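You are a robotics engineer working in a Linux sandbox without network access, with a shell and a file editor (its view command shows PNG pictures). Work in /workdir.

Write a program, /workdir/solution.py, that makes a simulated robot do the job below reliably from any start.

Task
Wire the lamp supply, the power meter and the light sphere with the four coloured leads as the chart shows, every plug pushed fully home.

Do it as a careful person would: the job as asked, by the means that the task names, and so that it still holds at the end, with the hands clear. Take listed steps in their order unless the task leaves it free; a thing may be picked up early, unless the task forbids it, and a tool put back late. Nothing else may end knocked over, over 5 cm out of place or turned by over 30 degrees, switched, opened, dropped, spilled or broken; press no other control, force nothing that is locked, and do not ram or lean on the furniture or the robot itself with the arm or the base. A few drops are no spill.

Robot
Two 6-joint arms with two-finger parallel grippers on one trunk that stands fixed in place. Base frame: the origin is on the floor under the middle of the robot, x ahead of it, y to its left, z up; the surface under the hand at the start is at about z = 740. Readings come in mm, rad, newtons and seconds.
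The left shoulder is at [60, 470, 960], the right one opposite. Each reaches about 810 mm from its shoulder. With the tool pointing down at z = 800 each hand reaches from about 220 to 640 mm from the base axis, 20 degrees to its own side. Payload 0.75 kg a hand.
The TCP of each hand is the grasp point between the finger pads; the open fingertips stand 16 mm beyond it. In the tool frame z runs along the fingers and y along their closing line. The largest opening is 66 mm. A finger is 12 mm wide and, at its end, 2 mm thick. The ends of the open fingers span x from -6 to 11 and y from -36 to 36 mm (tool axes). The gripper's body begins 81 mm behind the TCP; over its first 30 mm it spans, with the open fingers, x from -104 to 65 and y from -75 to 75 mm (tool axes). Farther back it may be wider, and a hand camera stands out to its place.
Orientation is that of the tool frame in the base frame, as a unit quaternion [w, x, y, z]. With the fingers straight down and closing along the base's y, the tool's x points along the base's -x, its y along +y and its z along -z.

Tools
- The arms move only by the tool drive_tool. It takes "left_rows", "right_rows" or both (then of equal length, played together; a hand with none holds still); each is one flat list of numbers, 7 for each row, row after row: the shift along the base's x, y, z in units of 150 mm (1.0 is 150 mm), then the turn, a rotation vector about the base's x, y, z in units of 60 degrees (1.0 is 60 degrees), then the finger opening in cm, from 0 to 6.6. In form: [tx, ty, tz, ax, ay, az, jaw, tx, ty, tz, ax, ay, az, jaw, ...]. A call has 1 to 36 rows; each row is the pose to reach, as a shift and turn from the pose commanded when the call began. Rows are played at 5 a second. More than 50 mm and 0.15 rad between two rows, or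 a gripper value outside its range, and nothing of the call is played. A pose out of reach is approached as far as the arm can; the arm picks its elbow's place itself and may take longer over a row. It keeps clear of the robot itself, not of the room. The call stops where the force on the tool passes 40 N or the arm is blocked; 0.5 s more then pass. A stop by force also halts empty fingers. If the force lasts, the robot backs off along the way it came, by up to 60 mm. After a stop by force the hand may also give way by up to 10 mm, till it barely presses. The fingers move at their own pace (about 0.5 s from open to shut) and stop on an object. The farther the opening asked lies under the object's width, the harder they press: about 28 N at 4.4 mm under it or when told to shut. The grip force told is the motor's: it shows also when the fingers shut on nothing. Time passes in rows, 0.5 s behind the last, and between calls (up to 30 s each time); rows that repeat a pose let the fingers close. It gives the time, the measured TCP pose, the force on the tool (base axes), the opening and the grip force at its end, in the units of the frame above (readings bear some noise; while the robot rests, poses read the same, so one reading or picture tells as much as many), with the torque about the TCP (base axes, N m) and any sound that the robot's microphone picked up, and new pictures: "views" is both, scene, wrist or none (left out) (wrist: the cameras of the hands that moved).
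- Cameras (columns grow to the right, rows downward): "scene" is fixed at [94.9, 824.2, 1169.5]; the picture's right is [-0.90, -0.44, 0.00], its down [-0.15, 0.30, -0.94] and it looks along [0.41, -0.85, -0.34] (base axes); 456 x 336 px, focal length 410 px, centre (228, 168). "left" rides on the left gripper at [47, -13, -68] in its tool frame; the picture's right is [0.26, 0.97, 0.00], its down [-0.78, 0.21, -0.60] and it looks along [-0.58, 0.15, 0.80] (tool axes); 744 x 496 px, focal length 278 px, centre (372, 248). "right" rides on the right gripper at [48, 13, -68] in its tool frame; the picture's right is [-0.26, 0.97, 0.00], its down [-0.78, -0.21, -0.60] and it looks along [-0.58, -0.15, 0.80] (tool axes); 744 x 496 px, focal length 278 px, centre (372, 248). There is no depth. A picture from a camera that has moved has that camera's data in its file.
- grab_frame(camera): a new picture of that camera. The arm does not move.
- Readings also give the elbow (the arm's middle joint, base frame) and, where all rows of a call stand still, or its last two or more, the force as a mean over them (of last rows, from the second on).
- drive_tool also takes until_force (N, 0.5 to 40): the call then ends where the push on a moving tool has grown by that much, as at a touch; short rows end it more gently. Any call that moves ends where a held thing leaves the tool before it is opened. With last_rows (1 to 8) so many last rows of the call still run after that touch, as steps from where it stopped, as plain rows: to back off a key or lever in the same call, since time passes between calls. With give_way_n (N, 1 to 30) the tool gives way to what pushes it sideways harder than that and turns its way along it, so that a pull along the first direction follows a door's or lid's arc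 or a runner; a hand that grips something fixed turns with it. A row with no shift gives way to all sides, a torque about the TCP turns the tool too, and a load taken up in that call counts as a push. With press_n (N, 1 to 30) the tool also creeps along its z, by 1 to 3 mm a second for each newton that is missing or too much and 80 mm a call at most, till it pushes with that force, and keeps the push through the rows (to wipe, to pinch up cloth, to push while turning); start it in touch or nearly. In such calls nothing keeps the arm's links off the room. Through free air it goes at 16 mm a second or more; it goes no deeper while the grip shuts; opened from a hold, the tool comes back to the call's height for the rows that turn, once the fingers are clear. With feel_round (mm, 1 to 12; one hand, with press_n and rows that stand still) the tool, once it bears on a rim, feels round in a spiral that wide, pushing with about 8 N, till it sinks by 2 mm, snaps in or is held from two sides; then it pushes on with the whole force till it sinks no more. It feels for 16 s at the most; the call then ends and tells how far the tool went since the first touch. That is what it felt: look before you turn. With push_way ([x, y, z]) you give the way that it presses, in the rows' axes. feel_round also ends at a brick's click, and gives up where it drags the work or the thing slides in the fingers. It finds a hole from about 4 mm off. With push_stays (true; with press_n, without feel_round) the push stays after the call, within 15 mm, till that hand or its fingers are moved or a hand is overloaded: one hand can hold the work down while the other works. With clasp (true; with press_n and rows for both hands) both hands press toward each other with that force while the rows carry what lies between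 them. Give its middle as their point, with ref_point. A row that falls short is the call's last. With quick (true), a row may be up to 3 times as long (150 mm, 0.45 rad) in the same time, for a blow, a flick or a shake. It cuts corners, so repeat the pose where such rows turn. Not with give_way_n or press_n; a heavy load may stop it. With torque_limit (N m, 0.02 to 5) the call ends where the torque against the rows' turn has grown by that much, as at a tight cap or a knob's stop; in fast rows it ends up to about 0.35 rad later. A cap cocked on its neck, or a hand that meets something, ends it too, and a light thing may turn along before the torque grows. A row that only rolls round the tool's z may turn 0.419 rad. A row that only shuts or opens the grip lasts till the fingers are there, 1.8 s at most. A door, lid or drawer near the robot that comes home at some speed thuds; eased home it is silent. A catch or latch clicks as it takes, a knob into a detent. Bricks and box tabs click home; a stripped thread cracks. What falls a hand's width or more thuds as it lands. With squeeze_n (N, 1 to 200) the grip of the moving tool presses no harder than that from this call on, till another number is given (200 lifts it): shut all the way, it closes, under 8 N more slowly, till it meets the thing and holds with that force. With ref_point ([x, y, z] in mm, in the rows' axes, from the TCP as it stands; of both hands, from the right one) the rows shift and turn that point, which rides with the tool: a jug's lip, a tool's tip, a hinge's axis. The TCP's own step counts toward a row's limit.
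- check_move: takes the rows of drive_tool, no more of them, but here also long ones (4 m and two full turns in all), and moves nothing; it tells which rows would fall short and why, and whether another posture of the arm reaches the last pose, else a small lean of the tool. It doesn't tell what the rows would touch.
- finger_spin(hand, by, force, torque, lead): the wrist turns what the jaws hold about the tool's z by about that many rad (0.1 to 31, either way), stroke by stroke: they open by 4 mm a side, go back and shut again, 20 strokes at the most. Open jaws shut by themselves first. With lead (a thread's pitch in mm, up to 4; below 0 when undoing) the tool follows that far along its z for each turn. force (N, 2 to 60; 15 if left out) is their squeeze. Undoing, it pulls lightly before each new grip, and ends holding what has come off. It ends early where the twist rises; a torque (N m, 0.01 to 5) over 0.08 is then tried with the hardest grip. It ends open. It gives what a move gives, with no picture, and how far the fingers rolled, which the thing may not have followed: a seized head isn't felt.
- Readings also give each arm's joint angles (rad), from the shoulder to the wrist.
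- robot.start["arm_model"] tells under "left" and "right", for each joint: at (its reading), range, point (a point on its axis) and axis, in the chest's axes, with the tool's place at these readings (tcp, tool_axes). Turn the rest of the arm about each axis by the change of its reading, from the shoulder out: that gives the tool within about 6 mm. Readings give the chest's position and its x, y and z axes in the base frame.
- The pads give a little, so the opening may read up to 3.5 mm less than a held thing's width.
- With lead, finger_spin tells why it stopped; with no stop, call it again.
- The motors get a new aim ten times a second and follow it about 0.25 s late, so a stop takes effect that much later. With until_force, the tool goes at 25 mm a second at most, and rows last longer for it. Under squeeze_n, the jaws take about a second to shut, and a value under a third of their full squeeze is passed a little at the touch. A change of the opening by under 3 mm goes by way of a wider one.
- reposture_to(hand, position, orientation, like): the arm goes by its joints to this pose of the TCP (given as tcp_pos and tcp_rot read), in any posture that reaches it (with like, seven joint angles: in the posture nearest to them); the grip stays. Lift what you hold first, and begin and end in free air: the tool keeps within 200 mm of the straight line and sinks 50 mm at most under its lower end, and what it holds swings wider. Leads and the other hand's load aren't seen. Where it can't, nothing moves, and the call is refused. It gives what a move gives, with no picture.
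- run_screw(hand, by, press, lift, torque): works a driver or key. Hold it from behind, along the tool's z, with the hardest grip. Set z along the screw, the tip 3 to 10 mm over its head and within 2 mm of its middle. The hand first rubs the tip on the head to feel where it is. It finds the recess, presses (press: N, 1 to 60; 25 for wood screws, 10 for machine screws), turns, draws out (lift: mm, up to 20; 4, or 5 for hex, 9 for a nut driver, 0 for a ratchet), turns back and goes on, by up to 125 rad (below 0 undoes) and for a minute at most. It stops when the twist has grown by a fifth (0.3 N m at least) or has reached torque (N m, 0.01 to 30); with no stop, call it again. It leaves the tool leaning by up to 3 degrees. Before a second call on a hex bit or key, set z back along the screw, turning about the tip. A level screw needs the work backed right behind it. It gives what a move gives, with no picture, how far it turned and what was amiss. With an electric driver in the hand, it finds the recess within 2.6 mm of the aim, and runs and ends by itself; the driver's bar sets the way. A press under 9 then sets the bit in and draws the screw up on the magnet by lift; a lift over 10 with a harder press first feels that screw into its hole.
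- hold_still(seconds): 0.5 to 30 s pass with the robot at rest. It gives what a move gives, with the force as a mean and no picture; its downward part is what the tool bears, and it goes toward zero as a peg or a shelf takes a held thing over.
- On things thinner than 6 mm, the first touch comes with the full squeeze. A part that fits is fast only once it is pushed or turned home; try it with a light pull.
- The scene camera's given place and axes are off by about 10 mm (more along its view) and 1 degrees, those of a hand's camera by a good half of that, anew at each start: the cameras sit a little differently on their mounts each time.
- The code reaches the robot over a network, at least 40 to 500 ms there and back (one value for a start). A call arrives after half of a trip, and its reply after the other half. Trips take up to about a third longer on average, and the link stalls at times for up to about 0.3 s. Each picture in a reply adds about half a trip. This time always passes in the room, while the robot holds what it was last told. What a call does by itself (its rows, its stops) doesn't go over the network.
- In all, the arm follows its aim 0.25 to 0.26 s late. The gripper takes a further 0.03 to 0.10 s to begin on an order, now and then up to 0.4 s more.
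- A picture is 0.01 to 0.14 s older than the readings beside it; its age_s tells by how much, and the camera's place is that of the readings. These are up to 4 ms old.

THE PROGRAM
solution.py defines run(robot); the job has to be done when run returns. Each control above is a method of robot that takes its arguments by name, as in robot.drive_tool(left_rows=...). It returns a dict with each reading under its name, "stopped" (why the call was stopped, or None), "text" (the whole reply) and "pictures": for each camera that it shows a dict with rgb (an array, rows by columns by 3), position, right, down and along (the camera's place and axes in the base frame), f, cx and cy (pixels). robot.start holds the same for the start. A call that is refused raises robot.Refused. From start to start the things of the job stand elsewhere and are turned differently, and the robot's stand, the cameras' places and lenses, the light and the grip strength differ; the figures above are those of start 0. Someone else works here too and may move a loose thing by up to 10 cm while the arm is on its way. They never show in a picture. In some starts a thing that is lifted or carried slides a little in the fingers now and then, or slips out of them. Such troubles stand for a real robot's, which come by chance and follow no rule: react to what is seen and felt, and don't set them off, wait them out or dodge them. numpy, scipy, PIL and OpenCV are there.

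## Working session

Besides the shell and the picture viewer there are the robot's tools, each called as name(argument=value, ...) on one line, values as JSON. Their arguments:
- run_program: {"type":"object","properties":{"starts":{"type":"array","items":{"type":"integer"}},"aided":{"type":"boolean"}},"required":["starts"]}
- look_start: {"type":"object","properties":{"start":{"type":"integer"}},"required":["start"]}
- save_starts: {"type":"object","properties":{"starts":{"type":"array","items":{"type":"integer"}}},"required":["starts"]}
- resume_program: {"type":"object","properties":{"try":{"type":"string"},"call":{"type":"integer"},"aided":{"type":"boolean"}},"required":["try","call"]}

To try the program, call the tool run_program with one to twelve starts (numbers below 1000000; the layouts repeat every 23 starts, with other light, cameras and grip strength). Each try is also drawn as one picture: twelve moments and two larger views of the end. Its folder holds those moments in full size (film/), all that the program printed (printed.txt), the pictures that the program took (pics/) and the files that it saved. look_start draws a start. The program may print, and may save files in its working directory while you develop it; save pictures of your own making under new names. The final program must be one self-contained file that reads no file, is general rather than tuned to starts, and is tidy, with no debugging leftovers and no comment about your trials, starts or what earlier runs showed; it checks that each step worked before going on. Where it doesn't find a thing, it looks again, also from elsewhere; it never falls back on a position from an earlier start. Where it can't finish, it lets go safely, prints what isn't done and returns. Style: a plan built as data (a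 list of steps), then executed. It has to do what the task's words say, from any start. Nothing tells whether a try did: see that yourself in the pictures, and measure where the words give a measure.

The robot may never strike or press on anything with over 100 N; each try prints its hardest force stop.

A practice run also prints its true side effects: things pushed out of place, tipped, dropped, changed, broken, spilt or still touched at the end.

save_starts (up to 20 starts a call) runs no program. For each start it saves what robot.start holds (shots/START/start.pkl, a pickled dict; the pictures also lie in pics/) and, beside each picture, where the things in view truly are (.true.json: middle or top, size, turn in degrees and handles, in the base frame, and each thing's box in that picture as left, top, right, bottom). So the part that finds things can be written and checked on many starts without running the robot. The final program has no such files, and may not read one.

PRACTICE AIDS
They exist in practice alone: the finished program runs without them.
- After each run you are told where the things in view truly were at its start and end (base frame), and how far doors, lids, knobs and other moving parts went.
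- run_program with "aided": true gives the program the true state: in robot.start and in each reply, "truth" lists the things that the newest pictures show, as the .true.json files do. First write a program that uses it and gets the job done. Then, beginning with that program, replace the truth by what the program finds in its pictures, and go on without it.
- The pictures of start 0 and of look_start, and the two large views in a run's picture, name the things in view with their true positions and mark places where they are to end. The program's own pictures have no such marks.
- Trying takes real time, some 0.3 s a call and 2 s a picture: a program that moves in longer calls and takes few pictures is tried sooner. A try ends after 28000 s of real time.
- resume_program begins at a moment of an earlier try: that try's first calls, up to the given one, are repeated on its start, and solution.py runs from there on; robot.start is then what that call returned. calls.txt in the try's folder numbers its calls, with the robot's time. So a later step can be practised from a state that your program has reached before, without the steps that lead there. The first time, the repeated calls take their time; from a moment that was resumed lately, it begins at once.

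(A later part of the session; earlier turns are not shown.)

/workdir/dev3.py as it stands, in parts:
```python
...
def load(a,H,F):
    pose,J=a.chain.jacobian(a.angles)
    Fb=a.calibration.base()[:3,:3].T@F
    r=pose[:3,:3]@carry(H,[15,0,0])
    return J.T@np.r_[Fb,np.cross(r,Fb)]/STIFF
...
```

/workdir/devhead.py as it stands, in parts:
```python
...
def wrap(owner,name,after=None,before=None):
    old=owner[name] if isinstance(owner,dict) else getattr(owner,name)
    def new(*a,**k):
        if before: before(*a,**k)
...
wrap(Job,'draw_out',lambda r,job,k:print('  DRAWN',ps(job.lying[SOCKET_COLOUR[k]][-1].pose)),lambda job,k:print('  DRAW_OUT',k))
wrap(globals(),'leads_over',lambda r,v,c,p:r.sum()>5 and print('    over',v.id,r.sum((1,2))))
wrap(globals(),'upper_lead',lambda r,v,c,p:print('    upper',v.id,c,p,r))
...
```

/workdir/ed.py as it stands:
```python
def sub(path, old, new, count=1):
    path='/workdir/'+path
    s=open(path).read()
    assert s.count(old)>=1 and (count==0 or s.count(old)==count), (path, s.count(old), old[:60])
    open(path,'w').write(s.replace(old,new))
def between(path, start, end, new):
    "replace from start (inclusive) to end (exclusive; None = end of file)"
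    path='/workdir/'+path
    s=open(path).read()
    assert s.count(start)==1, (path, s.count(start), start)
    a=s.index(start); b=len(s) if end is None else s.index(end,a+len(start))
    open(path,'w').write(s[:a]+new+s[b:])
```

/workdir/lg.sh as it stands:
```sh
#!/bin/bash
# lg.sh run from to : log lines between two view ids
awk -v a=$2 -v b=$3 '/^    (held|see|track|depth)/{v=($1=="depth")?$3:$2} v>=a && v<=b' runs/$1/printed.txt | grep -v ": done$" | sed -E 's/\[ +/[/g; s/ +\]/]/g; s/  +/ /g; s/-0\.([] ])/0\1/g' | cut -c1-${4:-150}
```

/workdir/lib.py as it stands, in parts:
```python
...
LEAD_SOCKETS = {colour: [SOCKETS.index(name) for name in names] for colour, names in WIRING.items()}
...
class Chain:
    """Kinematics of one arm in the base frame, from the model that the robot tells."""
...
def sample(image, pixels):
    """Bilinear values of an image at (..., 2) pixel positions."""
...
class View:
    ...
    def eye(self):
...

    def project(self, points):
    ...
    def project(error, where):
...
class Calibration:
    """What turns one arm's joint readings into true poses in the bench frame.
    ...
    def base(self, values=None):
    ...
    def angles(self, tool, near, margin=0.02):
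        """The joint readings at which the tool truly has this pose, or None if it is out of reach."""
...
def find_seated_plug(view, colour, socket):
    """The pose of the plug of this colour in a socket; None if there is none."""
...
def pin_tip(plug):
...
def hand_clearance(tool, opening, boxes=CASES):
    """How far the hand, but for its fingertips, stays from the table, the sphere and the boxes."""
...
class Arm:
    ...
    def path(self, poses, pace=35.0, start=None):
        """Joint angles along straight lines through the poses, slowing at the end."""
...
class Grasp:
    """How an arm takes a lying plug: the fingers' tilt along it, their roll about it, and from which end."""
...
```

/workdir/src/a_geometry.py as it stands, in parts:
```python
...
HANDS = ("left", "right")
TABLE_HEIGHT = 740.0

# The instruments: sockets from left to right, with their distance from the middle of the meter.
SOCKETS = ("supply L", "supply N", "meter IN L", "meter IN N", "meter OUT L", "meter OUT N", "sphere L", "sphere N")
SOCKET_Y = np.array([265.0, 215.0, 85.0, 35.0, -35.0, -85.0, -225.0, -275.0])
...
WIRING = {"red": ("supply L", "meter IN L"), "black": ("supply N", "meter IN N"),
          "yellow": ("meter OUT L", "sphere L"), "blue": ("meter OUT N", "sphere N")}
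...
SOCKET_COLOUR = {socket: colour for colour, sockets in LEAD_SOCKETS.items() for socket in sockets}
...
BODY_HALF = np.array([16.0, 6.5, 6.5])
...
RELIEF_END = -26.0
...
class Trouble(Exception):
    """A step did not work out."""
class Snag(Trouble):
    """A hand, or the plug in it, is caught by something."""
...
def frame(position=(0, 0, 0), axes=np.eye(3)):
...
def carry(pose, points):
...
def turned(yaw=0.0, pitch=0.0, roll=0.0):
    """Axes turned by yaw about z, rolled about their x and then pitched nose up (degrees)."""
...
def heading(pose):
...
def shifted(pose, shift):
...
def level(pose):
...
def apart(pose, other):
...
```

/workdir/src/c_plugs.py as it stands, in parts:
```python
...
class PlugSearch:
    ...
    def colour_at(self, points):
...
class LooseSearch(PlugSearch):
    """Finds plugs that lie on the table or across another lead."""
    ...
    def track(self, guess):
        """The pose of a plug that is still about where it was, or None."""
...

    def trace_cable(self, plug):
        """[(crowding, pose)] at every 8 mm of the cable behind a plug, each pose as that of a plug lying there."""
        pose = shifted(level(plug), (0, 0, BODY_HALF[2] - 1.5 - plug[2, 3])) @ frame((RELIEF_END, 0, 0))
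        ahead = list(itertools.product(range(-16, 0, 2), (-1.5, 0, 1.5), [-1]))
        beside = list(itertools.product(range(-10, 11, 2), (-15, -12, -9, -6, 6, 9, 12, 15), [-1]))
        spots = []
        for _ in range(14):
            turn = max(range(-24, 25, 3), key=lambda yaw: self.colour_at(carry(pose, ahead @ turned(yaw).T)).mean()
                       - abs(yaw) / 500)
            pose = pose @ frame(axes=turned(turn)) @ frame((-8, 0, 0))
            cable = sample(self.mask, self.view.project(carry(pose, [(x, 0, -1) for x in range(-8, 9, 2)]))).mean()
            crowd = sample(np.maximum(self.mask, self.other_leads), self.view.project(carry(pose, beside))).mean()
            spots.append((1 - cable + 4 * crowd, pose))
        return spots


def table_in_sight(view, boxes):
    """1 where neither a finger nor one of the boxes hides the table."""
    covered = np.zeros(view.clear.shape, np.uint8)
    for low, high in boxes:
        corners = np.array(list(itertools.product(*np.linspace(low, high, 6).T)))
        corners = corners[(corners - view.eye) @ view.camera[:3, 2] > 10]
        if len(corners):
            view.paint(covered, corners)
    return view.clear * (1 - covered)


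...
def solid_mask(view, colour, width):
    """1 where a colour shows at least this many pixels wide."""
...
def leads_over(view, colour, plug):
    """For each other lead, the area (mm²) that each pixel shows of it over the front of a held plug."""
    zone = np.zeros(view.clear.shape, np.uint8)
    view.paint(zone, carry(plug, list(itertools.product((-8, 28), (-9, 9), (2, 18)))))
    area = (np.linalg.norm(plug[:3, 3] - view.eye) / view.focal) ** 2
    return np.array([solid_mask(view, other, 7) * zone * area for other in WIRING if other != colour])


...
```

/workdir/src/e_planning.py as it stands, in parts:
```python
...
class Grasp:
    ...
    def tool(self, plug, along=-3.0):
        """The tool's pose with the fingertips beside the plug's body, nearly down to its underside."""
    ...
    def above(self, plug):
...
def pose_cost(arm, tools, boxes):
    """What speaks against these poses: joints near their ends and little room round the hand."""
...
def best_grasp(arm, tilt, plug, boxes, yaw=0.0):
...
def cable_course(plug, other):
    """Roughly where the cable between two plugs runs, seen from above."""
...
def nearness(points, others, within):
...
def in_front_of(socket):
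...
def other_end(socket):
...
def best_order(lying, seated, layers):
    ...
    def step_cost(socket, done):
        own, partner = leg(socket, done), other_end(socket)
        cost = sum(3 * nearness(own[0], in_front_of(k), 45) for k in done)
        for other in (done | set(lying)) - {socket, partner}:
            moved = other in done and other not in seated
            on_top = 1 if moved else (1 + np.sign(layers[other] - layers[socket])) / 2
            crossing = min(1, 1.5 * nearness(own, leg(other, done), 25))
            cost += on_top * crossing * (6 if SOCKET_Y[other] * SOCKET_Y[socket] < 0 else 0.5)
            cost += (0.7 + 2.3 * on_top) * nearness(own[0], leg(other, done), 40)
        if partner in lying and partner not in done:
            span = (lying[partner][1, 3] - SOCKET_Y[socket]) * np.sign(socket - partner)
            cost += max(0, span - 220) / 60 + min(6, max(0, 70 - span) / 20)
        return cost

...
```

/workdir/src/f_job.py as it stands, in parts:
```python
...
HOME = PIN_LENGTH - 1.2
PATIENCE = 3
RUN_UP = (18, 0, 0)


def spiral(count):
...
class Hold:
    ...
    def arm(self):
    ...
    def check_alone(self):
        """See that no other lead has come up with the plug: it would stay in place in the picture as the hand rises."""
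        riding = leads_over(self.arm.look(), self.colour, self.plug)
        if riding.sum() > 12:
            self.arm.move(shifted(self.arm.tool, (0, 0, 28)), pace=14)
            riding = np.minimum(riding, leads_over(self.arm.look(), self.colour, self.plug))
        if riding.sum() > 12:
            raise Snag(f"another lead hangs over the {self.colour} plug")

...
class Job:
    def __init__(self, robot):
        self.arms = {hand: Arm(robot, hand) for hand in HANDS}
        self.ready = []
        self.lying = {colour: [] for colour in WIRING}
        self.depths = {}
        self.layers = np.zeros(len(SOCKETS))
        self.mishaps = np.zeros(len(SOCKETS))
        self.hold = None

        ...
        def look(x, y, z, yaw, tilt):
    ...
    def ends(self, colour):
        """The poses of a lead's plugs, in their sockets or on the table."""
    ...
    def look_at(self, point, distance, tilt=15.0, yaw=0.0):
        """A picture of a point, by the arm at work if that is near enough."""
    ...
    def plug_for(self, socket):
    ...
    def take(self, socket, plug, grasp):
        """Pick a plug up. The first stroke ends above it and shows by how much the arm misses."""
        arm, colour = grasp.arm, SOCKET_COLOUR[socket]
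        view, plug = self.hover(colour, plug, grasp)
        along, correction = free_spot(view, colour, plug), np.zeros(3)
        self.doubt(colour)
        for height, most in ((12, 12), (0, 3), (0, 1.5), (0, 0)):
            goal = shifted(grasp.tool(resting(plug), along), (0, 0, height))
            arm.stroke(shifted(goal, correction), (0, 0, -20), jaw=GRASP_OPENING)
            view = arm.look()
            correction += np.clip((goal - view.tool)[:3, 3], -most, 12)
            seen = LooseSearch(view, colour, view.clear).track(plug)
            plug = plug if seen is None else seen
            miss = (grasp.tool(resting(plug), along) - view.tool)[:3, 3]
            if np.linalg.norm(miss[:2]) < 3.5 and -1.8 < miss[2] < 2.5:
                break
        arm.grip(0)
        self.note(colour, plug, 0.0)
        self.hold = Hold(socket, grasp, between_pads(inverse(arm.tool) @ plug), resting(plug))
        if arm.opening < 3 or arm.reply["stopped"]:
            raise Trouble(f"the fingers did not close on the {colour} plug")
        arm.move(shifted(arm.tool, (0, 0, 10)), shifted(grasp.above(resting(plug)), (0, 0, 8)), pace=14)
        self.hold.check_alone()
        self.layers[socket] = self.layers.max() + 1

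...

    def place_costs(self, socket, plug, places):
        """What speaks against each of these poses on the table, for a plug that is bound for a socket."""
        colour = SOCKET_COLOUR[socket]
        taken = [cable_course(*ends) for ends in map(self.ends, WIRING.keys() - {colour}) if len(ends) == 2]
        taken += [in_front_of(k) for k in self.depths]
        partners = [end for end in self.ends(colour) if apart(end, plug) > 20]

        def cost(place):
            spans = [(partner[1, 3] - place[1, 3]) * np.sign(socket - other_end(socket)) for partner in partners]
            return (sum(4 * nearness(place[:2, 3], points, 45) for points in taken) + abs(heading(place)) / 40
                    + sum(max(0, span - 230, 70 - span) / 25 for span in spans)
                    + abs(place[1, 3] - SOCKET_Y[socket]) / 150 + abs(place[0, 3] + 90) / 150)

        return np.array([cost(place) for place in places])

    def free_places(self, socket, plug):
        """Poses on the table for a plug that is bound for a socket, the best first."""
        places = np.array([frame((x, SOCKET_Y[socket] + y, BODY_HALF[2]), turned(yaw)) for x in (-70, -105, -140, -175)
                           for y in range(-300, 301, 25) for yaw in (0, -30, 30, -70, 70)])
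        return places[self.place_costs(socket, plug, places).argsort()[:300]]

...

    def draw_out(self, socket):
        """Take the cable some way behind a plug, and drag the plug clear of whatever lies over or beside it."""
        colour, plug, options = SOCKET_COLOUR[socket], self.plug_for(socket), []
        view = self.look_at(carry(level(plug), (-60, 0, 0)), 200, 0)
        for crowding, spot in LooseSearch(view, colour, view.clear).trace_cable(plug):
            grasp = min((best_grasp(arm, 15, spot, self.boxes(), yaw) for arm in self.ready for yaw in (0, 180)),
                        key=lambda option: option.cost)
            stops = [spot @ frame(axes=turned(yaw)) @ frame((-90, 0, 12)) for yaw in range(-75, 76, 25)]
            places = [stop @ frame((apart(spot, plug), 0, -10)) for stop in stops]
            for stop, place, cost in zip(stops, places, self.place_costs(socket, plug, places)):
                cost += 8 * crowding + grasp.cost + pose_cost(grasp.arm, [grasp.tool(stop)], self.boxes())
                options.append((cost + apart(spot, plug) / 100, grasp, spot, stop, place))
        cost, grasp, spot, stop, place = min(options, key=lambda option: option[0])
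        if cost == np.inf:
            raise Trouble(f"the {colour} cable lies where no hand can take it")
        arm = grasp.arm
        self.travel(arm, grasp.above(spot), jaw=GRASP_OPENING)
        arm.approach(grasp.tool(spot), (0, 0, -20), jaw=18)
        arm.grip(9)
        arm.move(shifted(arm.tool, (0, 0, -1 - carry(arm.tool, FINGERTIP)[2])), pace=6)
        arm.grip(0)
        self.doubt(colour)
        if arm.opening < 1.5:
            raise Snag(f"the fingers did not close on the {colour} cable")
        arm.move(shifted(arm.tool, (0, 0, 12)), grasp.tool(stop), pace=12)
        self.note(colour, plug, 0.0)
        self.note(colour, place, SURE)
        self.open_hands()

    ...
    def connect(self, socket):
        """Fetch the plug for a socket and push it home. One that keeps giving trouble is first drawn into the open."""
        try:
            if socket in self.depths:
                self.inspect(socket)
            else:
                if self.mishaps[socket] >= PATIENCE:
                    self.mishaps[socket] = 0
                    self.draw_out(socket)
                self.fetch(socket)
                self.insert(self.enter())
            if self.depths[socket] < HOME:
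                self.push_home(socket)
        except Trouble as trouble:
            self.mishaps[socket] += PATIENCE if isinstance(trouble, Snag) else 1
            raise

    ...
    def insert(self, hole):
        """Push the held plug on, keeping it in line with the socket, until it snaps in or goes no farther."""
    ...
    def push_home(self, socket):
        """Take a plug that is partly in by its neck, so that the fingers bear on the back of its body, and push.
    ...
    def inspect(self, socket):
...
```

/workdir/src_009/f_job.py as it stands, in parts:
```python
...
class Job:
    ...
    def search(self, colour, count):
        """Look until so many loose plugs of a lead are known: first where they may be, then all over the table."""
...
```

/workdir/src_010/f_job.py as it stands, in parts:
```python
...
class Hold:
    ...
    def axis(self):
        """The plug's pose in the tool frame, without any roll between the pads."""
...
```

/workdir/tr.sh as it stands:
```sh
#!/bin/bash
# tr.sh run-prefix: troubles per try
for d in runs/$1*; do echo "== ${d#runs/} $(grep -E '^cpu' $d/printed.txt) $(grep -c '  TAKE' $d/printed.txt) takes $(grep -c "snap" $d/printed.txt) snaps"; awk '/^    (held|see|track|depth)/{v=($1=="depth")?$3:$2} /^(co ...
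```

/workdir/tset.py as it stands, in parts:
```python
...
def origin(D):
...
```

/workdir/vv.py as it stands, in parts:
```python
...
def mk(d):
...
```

View /workdir/tmp/m.png

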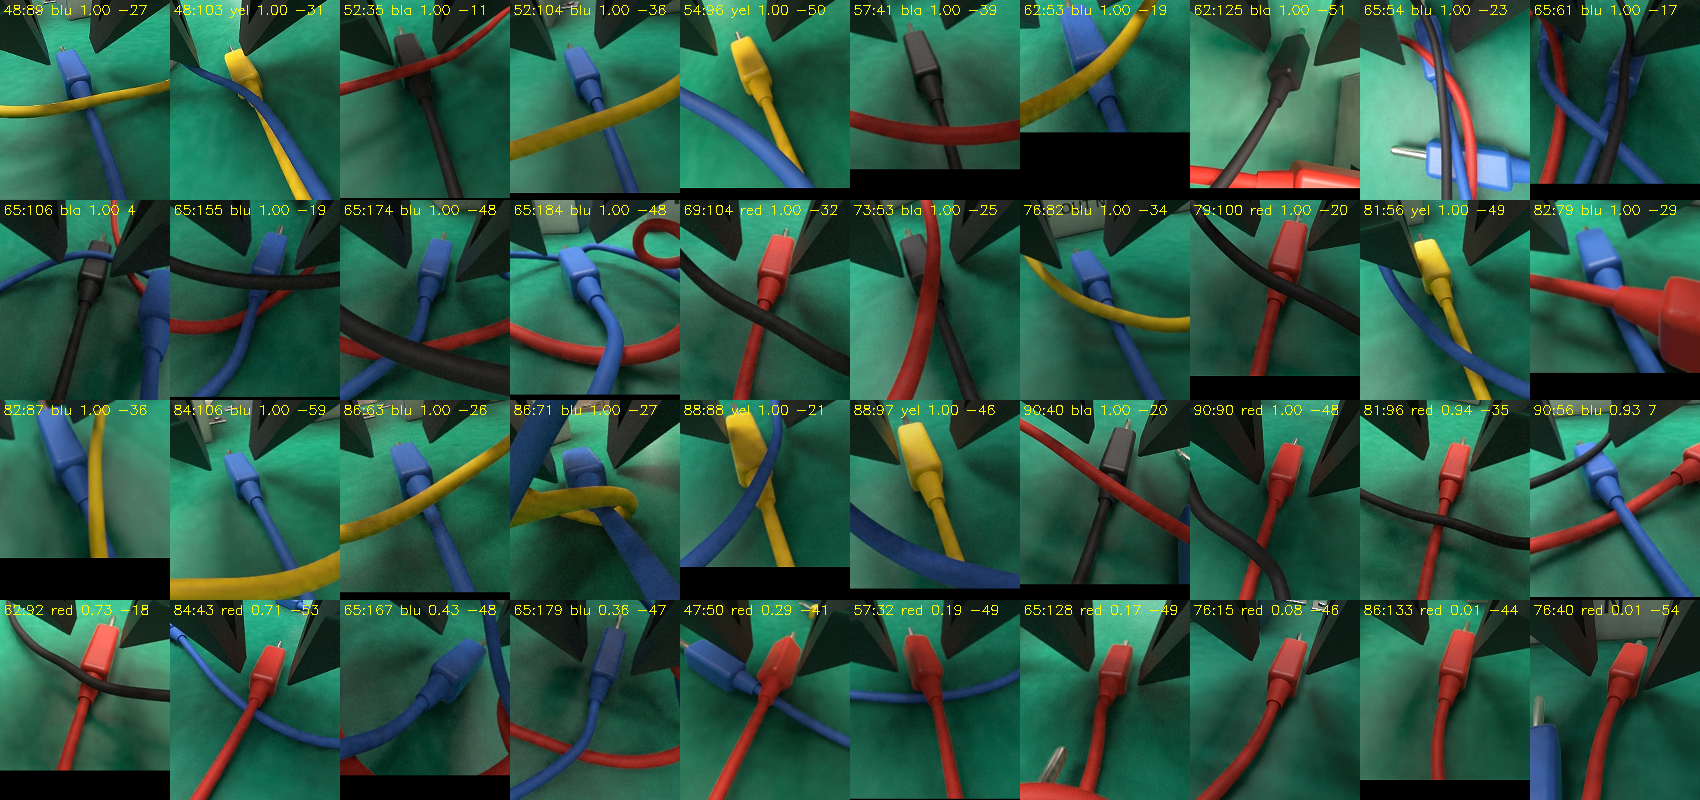

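```bash
cd /workdir && cat > /tmp/e3.py <<'E'
import sys; sys.path.insert(0,'/workdir')
from ed import *
J='src/f_job.py';C='src/c_plugs.py'
between(C,'    def trace_cable','def table_in_sight','''    def covered(self, pose, rear, front):
        """Whether another lead passes over this stretch of a plug's axis."""
        spine = [(x, 0, np.interp(x, (-60, RELIEF_END, -BODY_HALF[0]), (-3, 0, 3))) for x in range(rear, front)]
        return np.convolve(self.hidden_by_lead(carry(pose, spine)), np.ones(3) / 3).max() > 0.6

    def hidden_by_lead(self, points):
        return sample(self.other_leads * self.view.clear * (1 - self.mask), self.view.project(points))

    def trace_cable(self, plug):
        """[(cost, pose)] of places to take the cable behind a plug, each with the pose of a plug lying there.

        Good ones have nothing beside them, and lie behind any lead that passes over the cable near the plug.
        """
        pose = shifted(level(plug), (0, 0, BODY_HALF[2] - 1.5 - plug[2, 3])) @ frame((RELIEF_END, 0, 0))
        ahead = np.array(list(itertools.product(range(-16, 0, 2), (-1.5, 0, 1.5), [-1])))
        along = [(x, 0, -1) for x in range(-8, 9, 2)]
        beside = list(itertools.product(range(-14, 15, 2), (-15, -12, -9, -6, 6, 9, 12, 15), [-1]))
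        spots = []
        for count in range(16):
            turn = max(range(-24, 25, 3),
                       key=lambda yaw: self.colour_at(carry(pose, ahead @ turned(yaw).T)).mean() - abs(yaw) / 500)
            pose = pose @ frame(axes=turned(turn)) @ frame((-8, 0, 0))
            if count < 8 and self.hidden_by_lead(carry(pose, along)).mean() > 0.15:
                spots = [(max(cost, 6), spot) for cost, spot in spots]
            cable = sample(self.mask * self.view.clear, self.view.project(carry(pose, along))).mean()
            crowd = sample(np.maximum(self.mask, self.other_leads), self.view.project(carry(pose, beside))).mean()
            spots.append((10 * (1 - cable) + 40 * crowd + count / 12, pose))
        return spots


''')
sub(C,'list(itertools.product((-8, 28), (-9, 9), (2, 18)))','list(itertools.product((-10, 28), (-9, 9), (2, 18)))')
sub(C,'solid_mask(view, other, 7) * zone * area for other in WIRING if other != colour])','solid_mask(view, other, 6) * zone * area for other in WIRING if other != colour]).T')
sub(J,'''            riding = np.minimum(riding, leads_over(self.arm.look(), self.colour, self.plug))
''','''            again = leads_over(self.arm.look(), self.colour, self.plug)
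            riding = np.minimum(cv2.dilate(riding, np.ones((17, 17))), again)
''')
sub(C,'return np.array([solid_mask(view, other, 6) * zone * area for other in WIRING if other != colour]).T','return np.dstack([solid_mask(view, other, 6) * zone * area for other in WIRING if other != colour])')
sub(J,'''            seen = LooseSearch(view, colour, view.clear).track(plug)
            plug = plug if seen is None else seen
''','''            search = LooseSearch(view, colour, view.clear)
            seen = search.track(plug)
            plug = plug if seen is None else seen
            if search.covered(plug, *CLEAR_STRETCH[min(self.draws[socket], 2)]):
                raise Snag(f"another lead lies over the {colour} plug")
''')
sub(J,'PATIENCE = 3\n','''PATIENCE = 3
# The stretch of a plug's axis that no other lead may cover, by how often the plug has been drawn out.
CLEAR_STRETCH = [(-36, 15), (-22, 15), (-5, 15)]
''')
sub(J,'''        self.mishaps = np.zeros(len(SOCKETS))
''','''        self.mishaps = [0] * len(SOCKETS)
        self.draws = [0] * len(SOCKETS)
''')
between(J,'    def place_costs','    def free_places','''    def others(self, socket):
        """Where the other leads run, and the cables of the plugs that are in, seen from above."""
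        leads = map(self.ends, WIRING.keys() - {SOCKET_COLOUR[socket]})
        return [cable_course(*ends) for ends in leads if len(ends) == 2] + [in_front_of(k) for k in self.depths]

    def place_costs(self, socket, plug, places):
        """What speaks against each of these poses on the table, for a plug that is bound for a socket."""
        partners = [end for end in self.ends(SOCKET_COLOUR[socket]) if apart(end, plug) > 20]
        others, edge = self.others(socket), self.ready[0].calibration.base()[0, 3] + TABLE_EDGE

        def cost(place):
            spans = [(partner[1, 3] - place[1, 3]) * np.sign(socket - other_end(socket)) for partner in partners]
            return (sum(4 * nearness(place[:2, 3], points, 45) for points in others) + abs(heading(place)) / 40
                    + sum(max(0, span - 230, 70 - span) / 25 for span in spans) + max(0, edge + 70 - place[0, 3]) / 4
                    + abs(place[1, 3] - SOCKET_Y[socket]) / 150 + abs(place[0, 3] + 90) / 150)

        return np.array([cost(place) for place in places])

''')
between(J,'    def draw_out','        if cost == np.inf:\n            raise Trouble(f"the {colour} cable','''    def drags(self, socket, plug, view):
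        """Ways to drag a plug by its cable: cost, grasp, where it is taken and let go, and where the plug ends."""
        others, boxes = self.others(socket), self.boxes()
        for spot_cost, spot in LooseSearch(view, SOCKET_COLOUR[socket], view.clear).trace_cable(plug):
            grasp = min((best_grasp(arm, 15, spot, boxes, yaw) for arm in self.ready for yaw in (0, 180)),
                        key=lambda option: option.cost)
            stops = [spot @ frame(axes=turned(yaw)) @ frame((-length, 0, 12))
                     for yaw in range(-75, 76, 25) for length in (70, 95, 120)]
            places = [stop @ frame((apart(spot, plug), 0, -10)) for stop in stops]
            for stop, place, cost in zip(stops, places, self.place_costs(socket, plug, places)):
                way = np.linspace(spot[:2, 3], stop[:2, 3], 8)[2:]
                cost += sum(3 * nearness(way, points, 30) for points in others) + max(0, 80 - apart(place, plug)) / 15
                yield cost + spot_cost + grasp.cost + pose_cost(grasp.arm, [grasp.tool(stop)], boxes), grasp, spot, stop, place

    def draw_out(self, socket):
        """Take the cable some way behind a plug, and drag the plug clear of whatever lies over or beside it."""
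        colour, plug = SOCKET_COLOUR[socket], self.plug_for(socket)
        self.mishaps[socket], self.draws[socket] = 0, self.draws[socket] + 1
        view = self.look_at(carry(level(plug), (-70, 0, 0)), 200, 0)
        cost, grasp, spot, stop, place = min(self.drags(socket, plug, view), key=lambda drag: drag[0])
''')
sub(J,'''                yield cost + spot_cost + grasp.cost + pose_cost(grasp.arm, [grasp.tool(stop)], boxes), grasp, spot, stop, place
''','''                cost += spot_cost + grasp.cost + pose_cost(grasp.arm, [grasp.tool(stop)], boxes)
                yield cost, grasp, spot, stop, place
''')
sub(J,'''                    self.mishaps[socket] = 0
                    self.draw_out''','''                    self.draw_out''')
sub('src/a_geometry.py','TABLE_HEIGHT = 740.0\n','TABLE_HEIGHT = 740.0\nTABLE_EDGE = 200.0\n')
sub('src/e_planning.py','(6 if SOCKET_Y[other] * SOCKET_Y[socket] < 0 else 0.5)','(6 if SOCKET_Y[other] * SOCKET_Y[socket] < 0 else 0.5 if other in done else 2.5)')
sub('devhead.py','r.sum((1,2))','r.sum((0,1))')
E
python3 /tmp/e3.py && cat > devpress.py <<'E'

def _press(r,job,hole):
    k=list(job.depths)[-1]
    job.inspect(k);job.push_home(k);job.inspect(k)
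wrap(Job,'insert',_press)
E
./build.sh devhead.py devpress.py && python3 undefined.py
```

```text
undefined set()
unused {'__str__'}
```

run_program(starts=[102,109,111], aided=true)

```text
start 102: the program ran to its end; ended at 612 s after 436 calls; force stops 0; side effects: none; picture: runs/012_start102/film.png
truly, at the start (base frame, mm): red lead middle [293.0, 100.0, 743.0]; red plug middle [400.0, 154.0, 746.0], turned -96.0 degrees; red plug middle [387.0, 25.0, 746.0], turned -96.0 degrees; black lead middle [293.0, 250.0, 743.0]; black plug middle [367.0, 344.0, 746.0], turned -71.0 degrees; black plug middle [409.0, 221.0, 746.0], turned -71.0 degrees; yellow lead middle [357.0, -205.0, 743.0]; yellow plug middle [439.0, -117.0, 746.0], turned -76.0 degrees; yellow plug middle [470.0, -243.0, 746.0], turned -76.0 degrees; blue lead middle [325.0, -71.0, 744.0]; blue plug middle [440.0, -35.0, 746.0], turned -106.0 degrees; blue plug middle [401.0, -170.0, 747.0], turned -112.0 degrees
truly, at the end (base frame, mm): red lead middle [401.0, 175.0, 765.0]; red plug middle [492.0, 265.0, 785.0], turned -90.0 degrees; red plug middle [492.0, 85.0, 785.0], turned -90.0 degrees; black lead middle [399.0, 125.0, 768.0]; black plug middle [492.0, 215.0, 785.0], turned -90.0 degrees; black plug middle [492.0, 35.0, 785.0], turned -90.0 degrees; yellow lead middle [402.0, -141.0, 767.0]; yellow plug middle [492.0, -35.0, 785.0], turned -91.0 degrees; blue lead middle [407.0, -161.0, 773.0]; blue plug middle [492.0, -85.0, 785.0], turned -91.0 degrees; blue plug middle [492.0, -275.0, 785.0], turned -91.0 degrees

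start 109: the program ran to its end; ended at 782 s after 566 calls; force stops 0; side effects: none; picture: runs/012_start109/film.png
truly, at the start (base frame, mm): red lead middle [323.0, 18.0, 743.0]; red plug middle [447.0, 45.0, 746.0], turned -116.0 degrees; red plug middle [390.0, -72.0, 746.0], turned -116.0 degrees; black lead middle [274.0, 151.0, 743.0]; black plug middle [382.0, 204.0, 746.0], turned -97.0 degrees; black plug middle [366.0, 75.0, 746.0], turned -97.0 degrees; yellow lead middle [305.0, -246.0, 744.0]; yellow plug middle [412.0, -193.0, 746.0], turned -97.0 degrees; yellow plug middle [398.0, -322.0, 746.0], turned -96.0 degrees; blue lead middle [318.0, -168.0, 743.0]; blue plug middle [429.0, -122.0, 746.0], turned -100.0 degrees; blue plug middle [405.0, -250.0, 746.0], turned -100.0 degrees
truly, at the end (base frame, mm): red lead middle [399.0, 65.0, 769.0]; red plug middle [492.0, 165.0, 785.0], turned -90.0 degrees; red plug middle [492.0, -15.0, 785.0], turned -90.0 degrees; black lead middle [401.0, 31.0, 768.0]; black plug middle [492.0, 115.0, 785.0], turned -90.0 degrees; black plug middle [492.0, -65.0, 785.0], turned -89.0 degrees; yellow lead middle [401.0, -231.0, 766.0]; yellow plug middle [492.0, -135.0, 785.0], turned -90.0 degrees; yellow plug middle [492.0, -325.0, 785.0], turned -90.0 degrees; blue lead middle [402.0, -280.0, 769.0]; blue plug middle [492.0, -185.0, 785.0], turned -90.0 degrees; blue plug middle [492.0, -375.0, 785.0], turned -91.0 degrees

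start 111: the program ran to its end; ended at 684 s after 448 calls; force stops 0; side effects: none; picture: runs/012_start111/film.png
truly, at the start (base frame, mm): red lead middle [394.0, -91.0, 743.0]; red plug middle [476.0, -3.0, 746.0], turned -76.0 degrees; red plug middle [508.0, -129.0, 746.0], turned -76.0 degrees; black lead middle [390.0, 205.0, 743.0]; black plug middle [477.0, 289.0, 746.0], turned -79.0 degrees; black plug middle [502.0, 161.0, 746.0], turned -79.0 degrees; yellow lead middle [321.0, -275.0, 742.0]; yellow plug middle [440.0, -268.0, 746.0], turned -120.0 degrees; yellow plug middle [375.0, -381.0, 746.0], turned -120.0 degrees; blue lead middle [315.0, -22.0, 743.0]; blue plug middle [420.0, 35.0, 746.0], turned -94.0 degrees; blue plug middle [411.0, -95.0, 747.0], turned -94.0 degrees
truly, at the end (base frame, mm): red lead middle [450.0, 124.0, 765.0]; red plug middle [542.0, 215.0, 785.0], turned -90.0 degrees; red plug middle [542.0, 35.0, 785.0], turned -90.0 degrees; black lead middle [449.0, 76.0, 766.0]; black plug middle [542.0, 165.0, 785.0], turned -90.0 degrees; black plug middle [542.0, -15.0, 785.0], turned -91.0 degrees; yellow lead middle [450.0, -180.0, 769.0]; yellow plug middle [542.0, -85.0, 785.0], turned -90.0 degrees; yellow plug middle [542.0, -275.0, 785.0], turned -91.0 degrees; blue lead middle [451.0, -228.0, 767.0]; blue plug middle [542.0, -135.0, 785.0], turned -90.0 degrees; blue plug middle [542.0, -325.0, 785.0], turned -90.0 degrees
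```

```bash
cd /workdir && ./tr.sh 012 | grep -v PUSH_HOME; for d in runs/012*; do echo "${d#runs/} $(grep '^    depth' $d/printed.txt | awk '{n[$2]++; if(n[$2]==2||n[$2]>=4) a[$2]=a[$2] " " $4} END{for(k=0;k<8;k++) printf "|%s ", substr(a[k],1,25)}')"; done; grep -A12 PUSH_HOME runs/012_start102/printed.txt | sed -E 's/\[ +/[/g; s/ +\]/]/g; s/  +/ /g' | head -26; grep -h "^    grip" runs/012*/printed.txt | awk '{printf "%s ",$2}'
```

```text
== 012_start102 cpu 31 calls 436 views 149 9 takes 8 snaps
  v121 connect supply L: another lead lies over the red plug
  v121   DRAW_OUT 0
  v122       !call 366  {'left hand out of reach, approached as fa': "row 11 (row 11: the arm would meet the robot's 
  v122   DRAWN (-202,165,7.0 y-1 u-0 r0)
== 012_start109 cpu 45 calls 566 views 189 13 takes 9 snaps
  v64 connect meter IN N: another lead lies over the black plug
  v64   DRAW_OUT 3
  v65   DRAWN (-220,136,7.0 y45 u-0 r0)
  v84 connect meter IN N: the plug in meter IN N does not go fully home
  v84       !call 255  {'heard': 'pop'}
  v97       !call 298 stopped in row 4 (right hand): the held thing left the tool; the commanded pose  
  v152 connect sphere N: another lead lies over the blue plug
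  v152   DRAW_OUT 7
  v153       !call 469  {'right hand out of reach, approached as f': "row 11 (row 11: the arm would meet the robot's 
  v153   DRAWN (-198,-139,7.0 y-8 u-0 r0)
  v160 connect sphere N: the blue plug sits badly in the fingers
  v166 connect sphere N: the right hand cannot reach [ -83. -274.   59.]
== 012_start111 cpu 31 calls 448 views 152 9 takes 7 snaps
  v67       !call 200 stopped in row 4 (right hand): the arm was blocked (hand on something outside);  
  v108 connect meter OUT L: another lead lies over the yellow plug
  v108   DRAW_OUT 4
  v110   DRAWN (-205,-183,7.0 y-7 u-0 r0)
012_start102 | 18.2 17.0 17.2 | 17.0 17.3 17.7 | 17.2 17.2 17.4 | 17.1 16.8 16.8 | 16.9 16.7 16.6 | 17.9 17.2 17.6 | 16.9 16.8 16.8 | 17.7 17.3 17.7 
012_start109 | 17.4 16.9 17.3 | 17.4 17.7 17.7 | 17.2 17.3 17.3 | 16.8 16.8 17.0 16.0 16.0 | 16.4 16.2 16.2 | 17.4 17.3 17.3 | 16.4 16.1 16.1 | 17.8 17.9 17.2 
012_start111 | 18.0 17.1 17.0 | 17.3 17.8 17.3 | 18.5 18.2 18.7 | 17.7 16.3 17.2 | 16.9 16.5 17.7 | 17.6 17.5 17.3 | 16.9 16.5 16.6 | 17.5 17.5 17.4 
 PUSH_HOME 5
 down err [0.9 3. 2.1] tips 51.2 F [-4.3 -4.2 1.7]
 down err [0.8 0.8 1.5] tips 39.4 F [-5.7 -8.4 3.2]
 down err [1. 1.6 1.1] tips 39.5 F [-6. -6.5 3.5]
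 grip 6.6 tips [-43.7 -83.9 39.4] [-4.5 -4.1 2.8]
 push [2.1 0. 0.] 3 went [-0.1 -0.1 -0.7] F [-11.6 -9.7 3.1]
 push [1. 0.1 0.6] 8 went [0. -0.4 -0.1] F [-19.1 -9.8 2.8]
 push [1. 0.4 0.7] 5 went [0.1 -0.1 0.2] F [-25.5 -12.4 2.5]
 push [0. 0.6 0.6] 4 went [0.1 -0.2 0.1] F [-28.7 -10.9 2.5]
 depth 5 29 17.5
 depth 5 30 17.2
connect meter OUT N: done
 TAKE 6 yellow (-38,-244,6.6 y14 u0 r-5) right tilt 35 roll -10 yaw 0.0 cost 1.6 call 80
--
 PUSH_HOME 6
 down err [1. 1.8 -0.8] tips 48.4 F [-4.3 -3.3 2.6]
 down err [1.3 1.3 -0.9] tips 39.8 F [-5.2 -3.6 3.1]
 grip 6.6 tips [-44.4 -225. 39.8] [-7.4 -5.7 3.]
 push [3.1 0. 0.] 3 went [-0. 0.1 -0.7] F [-13.3 -6.3 5.7]
 push [1. -0.1 0.5] 8 went [0.1 -0.4 -0.3] F [-23.6 -9.2 6.5]
 push [1. 0.2 0.8] 5 went [0.1 -0.4 -0.1] F [-28.5 -9.2 5.6]
 push [0. 0.5 0.9] 4 went [0.1 -0.1 0.5] F [-32.9 -9.7 4.3]
 depth 6 43 16.2
 depth 6 44 16.8
connect sphere L: done
 see 45 look_ red(-121,26,6.9 y-6 u0 r-3) yellow(-70,-117,7.0 y15 u0 r1) blue(-108,-172,6.3 y-10 u-0 r-0)
6.6 6.6 6.4 6.2 6.6 6.2 6.4 2.9 6.8 6.5 6.5 2.5 2.2 2.9 11.9 5.8 6.5 6.5 6.5 2.5 6.1 6.7 6.4 2.8 2.5 5.9 6.2 2.8 6.2 6.2 
```

```bash
cd /workdir && grep -h "would meet" runs/012*/printed.txt | cut -c1-330; ./lg.sh 012_start109 77 84 110; echo; ./lg.sh 012_start111 66 69 150;echo; ./lg.sh 012_start109 152 167 140 | grep -v "down err"; python3 vv.py 012_start109 3 0.68 83 84 153 155 160 166
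```

```text
      !call 366  {'left hand out of reach, approached as fa': "row 11 (row 11: the arm would meet the robot's body; short by 4.0 mm and 0.0 rad)"}
      !call 469  {'right hand out of reach, approached as f': "row 11 (row 11: the arm would meet the robot's body; short by 4.0 mm and 0.0 rad)"}
 held 77 m0.95 slip [-0.1 -0.1 0.1 0.1 0.1] pads [-4.6 0.5 1.6] up -0.4 tip [-4.1 35. 45.]
 hole None TIP [-4.1 -0.2 1.3]
 held 78 m0.86 slip [0.1 -0.2 -0.2 -0.1 -0.2] pads [-4.8 0.7 1.8] up -0.1 tip [-3.3 35. 43.4]
 hole None TIP [-3.4 -0.2 -0.2]
 held 79 m0.86 slip [0.4 -0.2 -0.4 -0.2 -0.5] pads [-5.1 0.7 2.2] up 0.4 tip [3.4 35.4 43.2]
 hole None TIP [3.1 0.1 -0.4]
 push [4.4 0. 0.] 2 went [3.8 -0.2 0.1] F [-10.5 -10.4 3.]
 held 80 m0.90 slip [0.1 0 0 0. -0.4] pads [-5. 0.7 2.] up 0.2 tip [7. 35.2 43.4]
 !call 228 {'heard': 'snap'}
 push [11.1 0.1 0.3] 10 went [11.2 0.3 0.2] F [-17.9 -8.8 2.]
 push [1. -0.1 0.2] 2 went [0.3 0.1 0] F [-23.3 -11.2 2.]
 depth 3 81 16.6
 depth 3 82 16.8
 PUSH_HOME 3
 down err [0.2 0.8 2.5] tips 51.7 F [-4.3 -6.1 2.7]
 down err [-0.8 -0.3 1.5] tips 38.9 F [-6.4 -7.7 2.8]
 down err [-0.5 0 1.5] tips 40.0 F [-5.9 -7.2 2.7]
 grip 2.9 tips [-45.1 36.5 40.9] [-8.9 -9.4 4.8]
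 push [3.2 0. 0.] 3 went [0. 0.7 0.3] F [-10.6 -6. 6.8]
 push [1. -0.5 -0.3] 8 went [0.2 0.9 0.1] F [-23. -13.5 5.9]
 push [1. -1.3 -0.3] 5 went [0.3 0.1 0.3] F [-25.3 -10.9 5.8]
 push [0. -1.3 -0.5] 4 went [0.4 0.8 0.4] F [-22. -0.1 7.4]
 depth 3 84 15.7
 down err [-0.4 0. 2.4] tips 51.0 F [-5.9 -6.2 2.4]
 down err [-0.3 0.3 2.2] tips 39.7 F [-5.8 -5.7 2.7]
 grip 11.9 tips [-22.2 35.5 39.8] [-3.9 -2.9 3.7]
connect meter IN N: the plug in meter IN N does not go fully home
 !call 255 {'heard': 'pop'}
 LAY (-105,35,6.5 y0 u-0 r0) call 255

 depth 3 66 17.6
 depth 3 67 17.7
 PUSH_HOME 3
 down err [0.7 3.1 0.5] tips 48.3 F [-6.9 -10.2 3.6]
 down err [0.5 3. 0.9] tips 40.3 F [-7.6 -9. 2.9]
 grip 2.5 tips [-44.4 37.6 41.] [-8.2 -9. 4.9]
 push [2.3 0. 0.] 3 went [0.2 1.7 0.7] F [-17.4 -15.8 7.]
 push [1. -1.3 -0.5] 8 went [0 0.5 0.3] F [-16.6 -4.3 7.1]
 push [1. -1.5 -0.7] 5 went [0.2 0.9 -0.5] F [-17. 2.7 7.7]
 !call 200 stopped in row 4 (right hand): the arm was blocked (hand on something outside); 
 push [0. -2.1 -0.5] 4 went [-0.3 -1.3 -0.2] F [-15.6 8.7 6.8]
 depth 3 69 16.8

 track 152 (-104,-150,6.4 y-5 u1 r1)
connect sphere N: another lead lies over the blue plug
 DRAW_OUT 7
 see 153 look_ blue(-103,-150,6.4 y-5 u-0 r1)
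 grip 2.5 tips [-163.9 -142. 0.3] [-4.9 -3.9 6.]
 !call 469 {'right hand out of reach, approached as f': "row 11 (row 11: the arm would meet the robot's body; short by 4.0 mm and 0.0 rad)"}
 DRAWN (-198,-139,7.0 y-8 u-0 r0)
 see 155 look_ blue(-193,-150,6.4 y-23 u-0 r1)
 TAKE 7 blue (-193,-150,6.4 y-23 u-0 r1) right tilt 41 roll 0 yaw 0.0 cost 2.0 call 473
 see 156 hover blue(-193,-151,6.3 y-23 u0 r3)
 track 157 (-192,-152,5.8 y-23 u1 r4)
 track 158 (-193,-154,6.0 y-25 u0 r2)
 over 159 [0. 7.9 0.]
 GRIP 11.9 33.4
 ENTER 7 right [0.6 0.] call 482
 held 160 m1.00 slip [-1.1 0 -0.7 0. -13.9] pads [-2.2 0.1 1.9] up 14.2 tip [-179.9 -157.7 55.6]
connect sphere N: the blue plug sits badly in the fingers
 LAY (-70,-275,6.5 y0 u-0 r0) call 483
 see 161 look_ blue(-65,-272,6.2 y-6 u-1 r0)
 TAKE 7 blue (-65,-272,6.2 y-6 u-1 r0) right tilt 35 roll 0 yaw 0.0 cost 2.3 call 489
 see 162 hover blue(-66,-273,6.7 y-5 u0 r2)
 track 163 (-66,-273,6.3 y-5 u1 r3)
 track 164 (-65,-273,6.4 y-5 u1 r4)
 GRIP 11.9 32.9
 ENTER 7 right [1.2 24.] call 498
 held 166 m1.00 slip [-1.1 -0.2 0.2 0 -0.2] pads [-1.8 0.2 1.7] up 0.4 tip [-51.7 -274.5 46.8]
connect sphere N: the right hand cannot reach [-83. -274. 59.]
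 LAY (-105,-275,6.5 y0 u-0 r0) call 499
 see 167 look_ blue(-103,-271,6.2 y-16 u-1 r1)
 TAKE 7 blue (-103,-271,6.2 y-16 u-1 r1) right tilt 41 roll 0 yaw 0.0 cost 2.1 call 506
```

View /workdir/tmp/m.png

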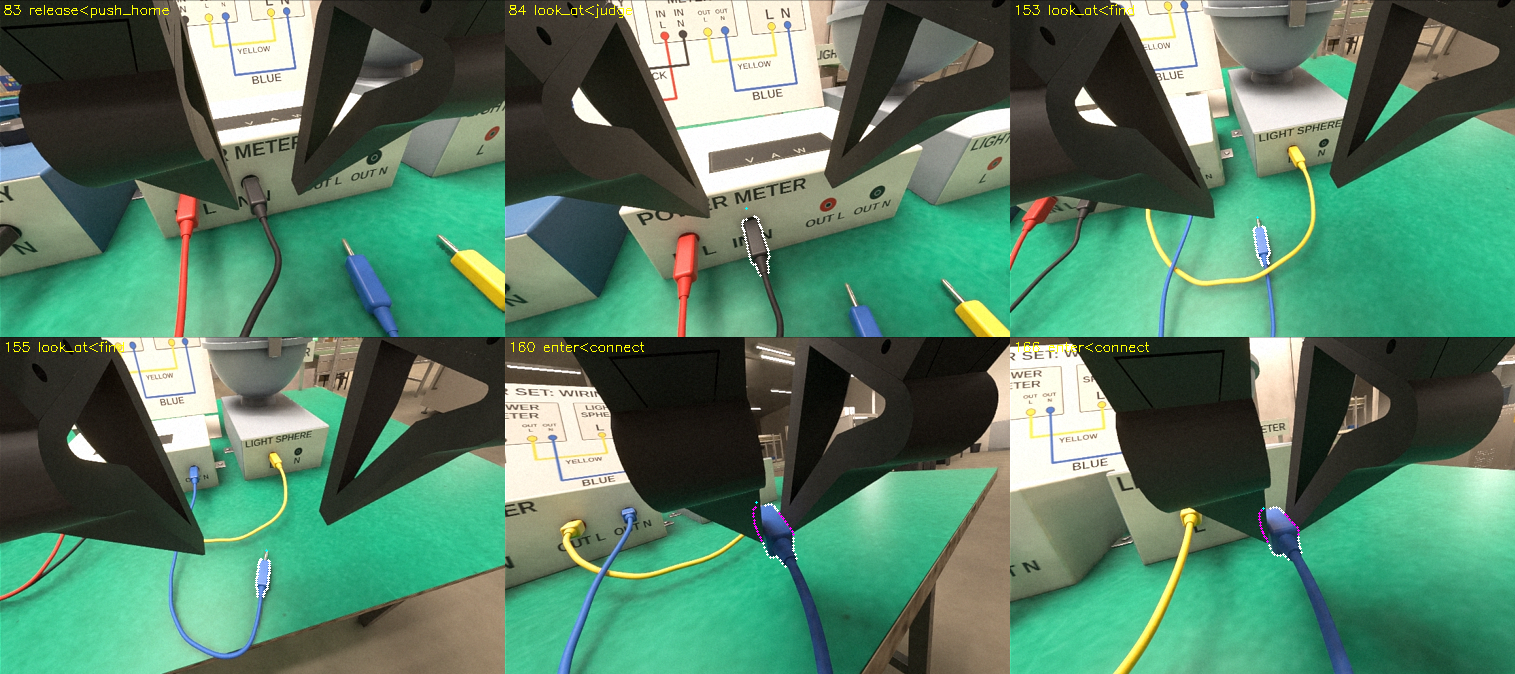

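```bash
cd /workdir && awk '/ENTER/{e=$2} /PUSH_HOME/{e=""} /^    push/&&e!=""{printf "%s:", e; sub(/.*went/,""); gsub(/ +/," "); printf "%s\n",$0} /heard/{print "   ",$0}' runs/012_start111/printed.txt | tr -s ' ' | tr '\n' ';' | cut -c1-1700; echo; cat > t10.py <<'E'
from tset import *
import lib
from multiprocessing import Pool
cv2.setNumThreads(1)
old=lib.plug_outline
def variant(keep):
    def f(v,p,counts=(44,20)):
        a,n=old(v,p,counts);k=keep(a[:,0]);return a[k],n[k]
    return f
V={'all':lambda x:x<99,'nofront':lambda x:x<13,'norear':lambda x:(x>-13)|(x<-16.5)}
def one(r):
    D=load(r);o=origin(D);E=[]
    for d in D:
        if 'socket' not in d or not d['plugs'] or d['tag'].startswith('release'): continue
        k=d['socket'];T=[t for t in d['truth'] if t['name']==d['colour']+' plug' and abs(t['centre'][1]-o[1]-SOCKET_Y[k])<5]
        if not T: continue
        v=mk(d);row=[k,17+T[0]['centre'][0]-(o[0]-13.5)]
        for name in V:
            lib.plug_outline=variant(V[name])
            for sp in ((3,2,1,.2,.02,.02),(3,2,.3,.2,.02,.02)):
                lib.SEATED_SPREAD=sp;p=find_seated_plug(v,d['colour'],k);row.append(np.nan if p is None else pin_tip(p)[0])
        E.append(row)
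    return E
if __name__=='__main__':
    R=np.array(sum(Pool(2).map(one,[r[5:] for r in sorted(glob.glob('runs/01[012]_*'))]),[]));np.set_printoptions(precision=2)
    for c,s in LEAD_SOCKETS.items():
        A=R[np.isin(R[:,0],s)&(R[:,1]>=17)];print(c,len(A),np.nanmean(A[:,2:],0),np.nanstd(A[:,2:],0),np.isnan(A[:,2:]).sum(0))
    A=R[R[:,1]<=15];print('pinched',np.nanmean(A[:,1:],0),np.nanmax(A[:,2:],0))
E
python3 t10.py; python3 - <<'E'
from tset import *
D=load('012_start109');st=pickle.load(open('shots/17/start.pkl','rb'))
d=[d for d in D if 'values' in d and d['hand']=='right'][0]
ch=Chain.__new__(Chain);vars(ch).update(d['chain']);c=Calibration(ch,d['mount']);c.values=d['values']
np.set_printoptions(precision=2);print(ch.limits.T)
for tilt in (23,29,35,41):
  for roll in (0,12,24):
    g=Grasp(None,tilt).tool(np.eye(4))
    out=[]
    for x,z in ((-85,45),(-65,72),(-63,45),(-13,45)):
        t=frame((x,-275,z),turned(0,0,roll))@g;a=c.angles(t,ch.rest,0);out.append(None if a is None else a[3:5])
    print(tilt,roll,*out,'%.0f'%hand_clearance(t,24))
E
```

```text
7: [ 4.5 -0.1 -0.3] F [-8.9 -2.7 3.6]; !call 50 {'heard': 'snap'};7: [ 9.1 0.1 -0.4] F [-20.9 -3.1 6.9];7: [0. 0.1 0. ] F [-23. -2.7 5.8];5: [ 4.2 -0.3 -0.7] F [-11.5 -8.2 3.4]; !call 97 {'heard': 'snap'};5: [10.7 0.3 -0.2] F [-24.4 -10.2 4.7];5: [0.1 0.3 0. ] F [-26.1 -10.8 4.5];0: [ 3.2 0.1 -0.3] F [-10.4 4.2 2.4]; !call 141 {'heard': 'snap'};0: [12. -0.1 -0.9] F [-23.3 6.1 3.3];0: [ 0.1 0. -0. ] F [-27.1 7.7 4.4];3: [ 4.1 -0.5 -1.6] F [-12.6 10.9 1.4]; !call 184 {'heard': 'snap'};3: [11.9 -0.3 -1.2] F [-21.7 10.8 0.4];3: [ 0.5 0. -0. ] F [-10.3 -2.7 0.3];1: [ 4.4 0.5 -0.8] F [-11.6 6.8 1.8]; !call 235 {'heard': 'snap'};1: [11. 0.2 -0.2] F [-18.5 6.1 0.1];1: [ 1.2 0. -0.1] F [-15.3 1.8 -0.6];2: [ 4.5 -0.6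 -0.9] F [-13.2 11.5 3.1];2: [ 9.7 0.2 -0.6] F [-18.6 8.1 0.9];2: [ 2. -0. -0.5] F [-22.1 9.6 -2.2];2: [ 0.6 -0.3 -0.9] F [-29.3 12.3 0.1];4: [ 2.9 0.1 -0.6] F [-10.3 -7.1 3. ]; !call 360 {'heard': 'snap'};4: [10.8 0.3 -0.6] F [-26.6 -13.6 3.4];4: [-0. 0.1 -0.1] F [-17.4 -2.4 4.1];6: [ 3.9 -0.3 -0.4] F [-8.2 -3.5 4.1]; !call 405 {'heard': 'snap'};6: [ 9.1 -0.2 -1.1] F [-19.5 -3. 6.7];6: [ 0.1 0. -0.1] F [-23.7 -4.7 7.1];

red 69 [17.49 17.2  17.31 17.18 17.75 17.52] [0.43 0.47 0.51 0.41 0.54 0.63] [0 0 0 0 0 0]
black 69 [17.11 17.92 17.34 17.29 17.17 18.15] [0.47 0.53 0.39 0.41 0.54 0.72] [ 0  4  2  3  5 10]
yellow 69 [16.76 17.01 16.71 16.8  16.81 16.95] [0.45 0.42 0.41 0.45 0.57 0.54] [0 0 0 0 1 1]
blue 68 [17.59 17.27 17.52 17.49 17.83 17.36] [0.39 0.4  0.45 0.44 0.44 0.45] [0 0 0 0 0 0]
pinched [14.82 14.56 14.62 14.55 14.6  14.52 14.61] [14.9  15.15 14.87 14.95 14.86 15.17]
[[-3.05 -1.82  0.03 -3.05 -1.83 -3.05]
 [ 3.05  1.22  3.11  3.05  2.2   3.05]]
23 0 [-0.68  0.22] [-0.43  0.33] [-0.57  0.25] [-0.38  0.32] -4
23 12 [0.88 0.15] [0.47 0.25] [0.72 0.18] [0.49 0.26] -5
23 24 [1.5  0.37] [1.17 0.39] [1.39 0.37] [1.14 0.4 ] -8
29 0 [-1.55  0.18] [-0.91  0.22] [-1.34  0.17] [-0.86  0.2 ] 8
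29 12 [-0.74 -0.1 ] [0.98 0.1 ] [-1.1  -0.08] [1.04 0.12] 7
29 24 [2.01 0.37] [1.63 0.34] [1.89 0.36] [1.59 0.34] 6
35 0 [-2.24  0.28] [-1.76  0.21] [-2.17  0.24] [-1.85  0.18] 21
35 12 [-0.14 -0.26] [-0.34 -0.12] [-0.21 -0.22] [-0.49 -0.13] 21
35 24 [2.43 0.46] [2.16 0.36] [2.35 0.43] [2.12 0.36] 20
41 0 [-2.5   0.44] [-2.3   0.33] [-2.49  0.4 ] [-2.41  0.31] 25
41 12 [ 0.02 -0.44] [ 0.   -0.29] [-0.01 -0.4 ] [-0.1  -0.29] 25
41 24 [2.71 0.6 ] [2.57 0.46] [2.66 0.56] [2.52 0.46] 25
```

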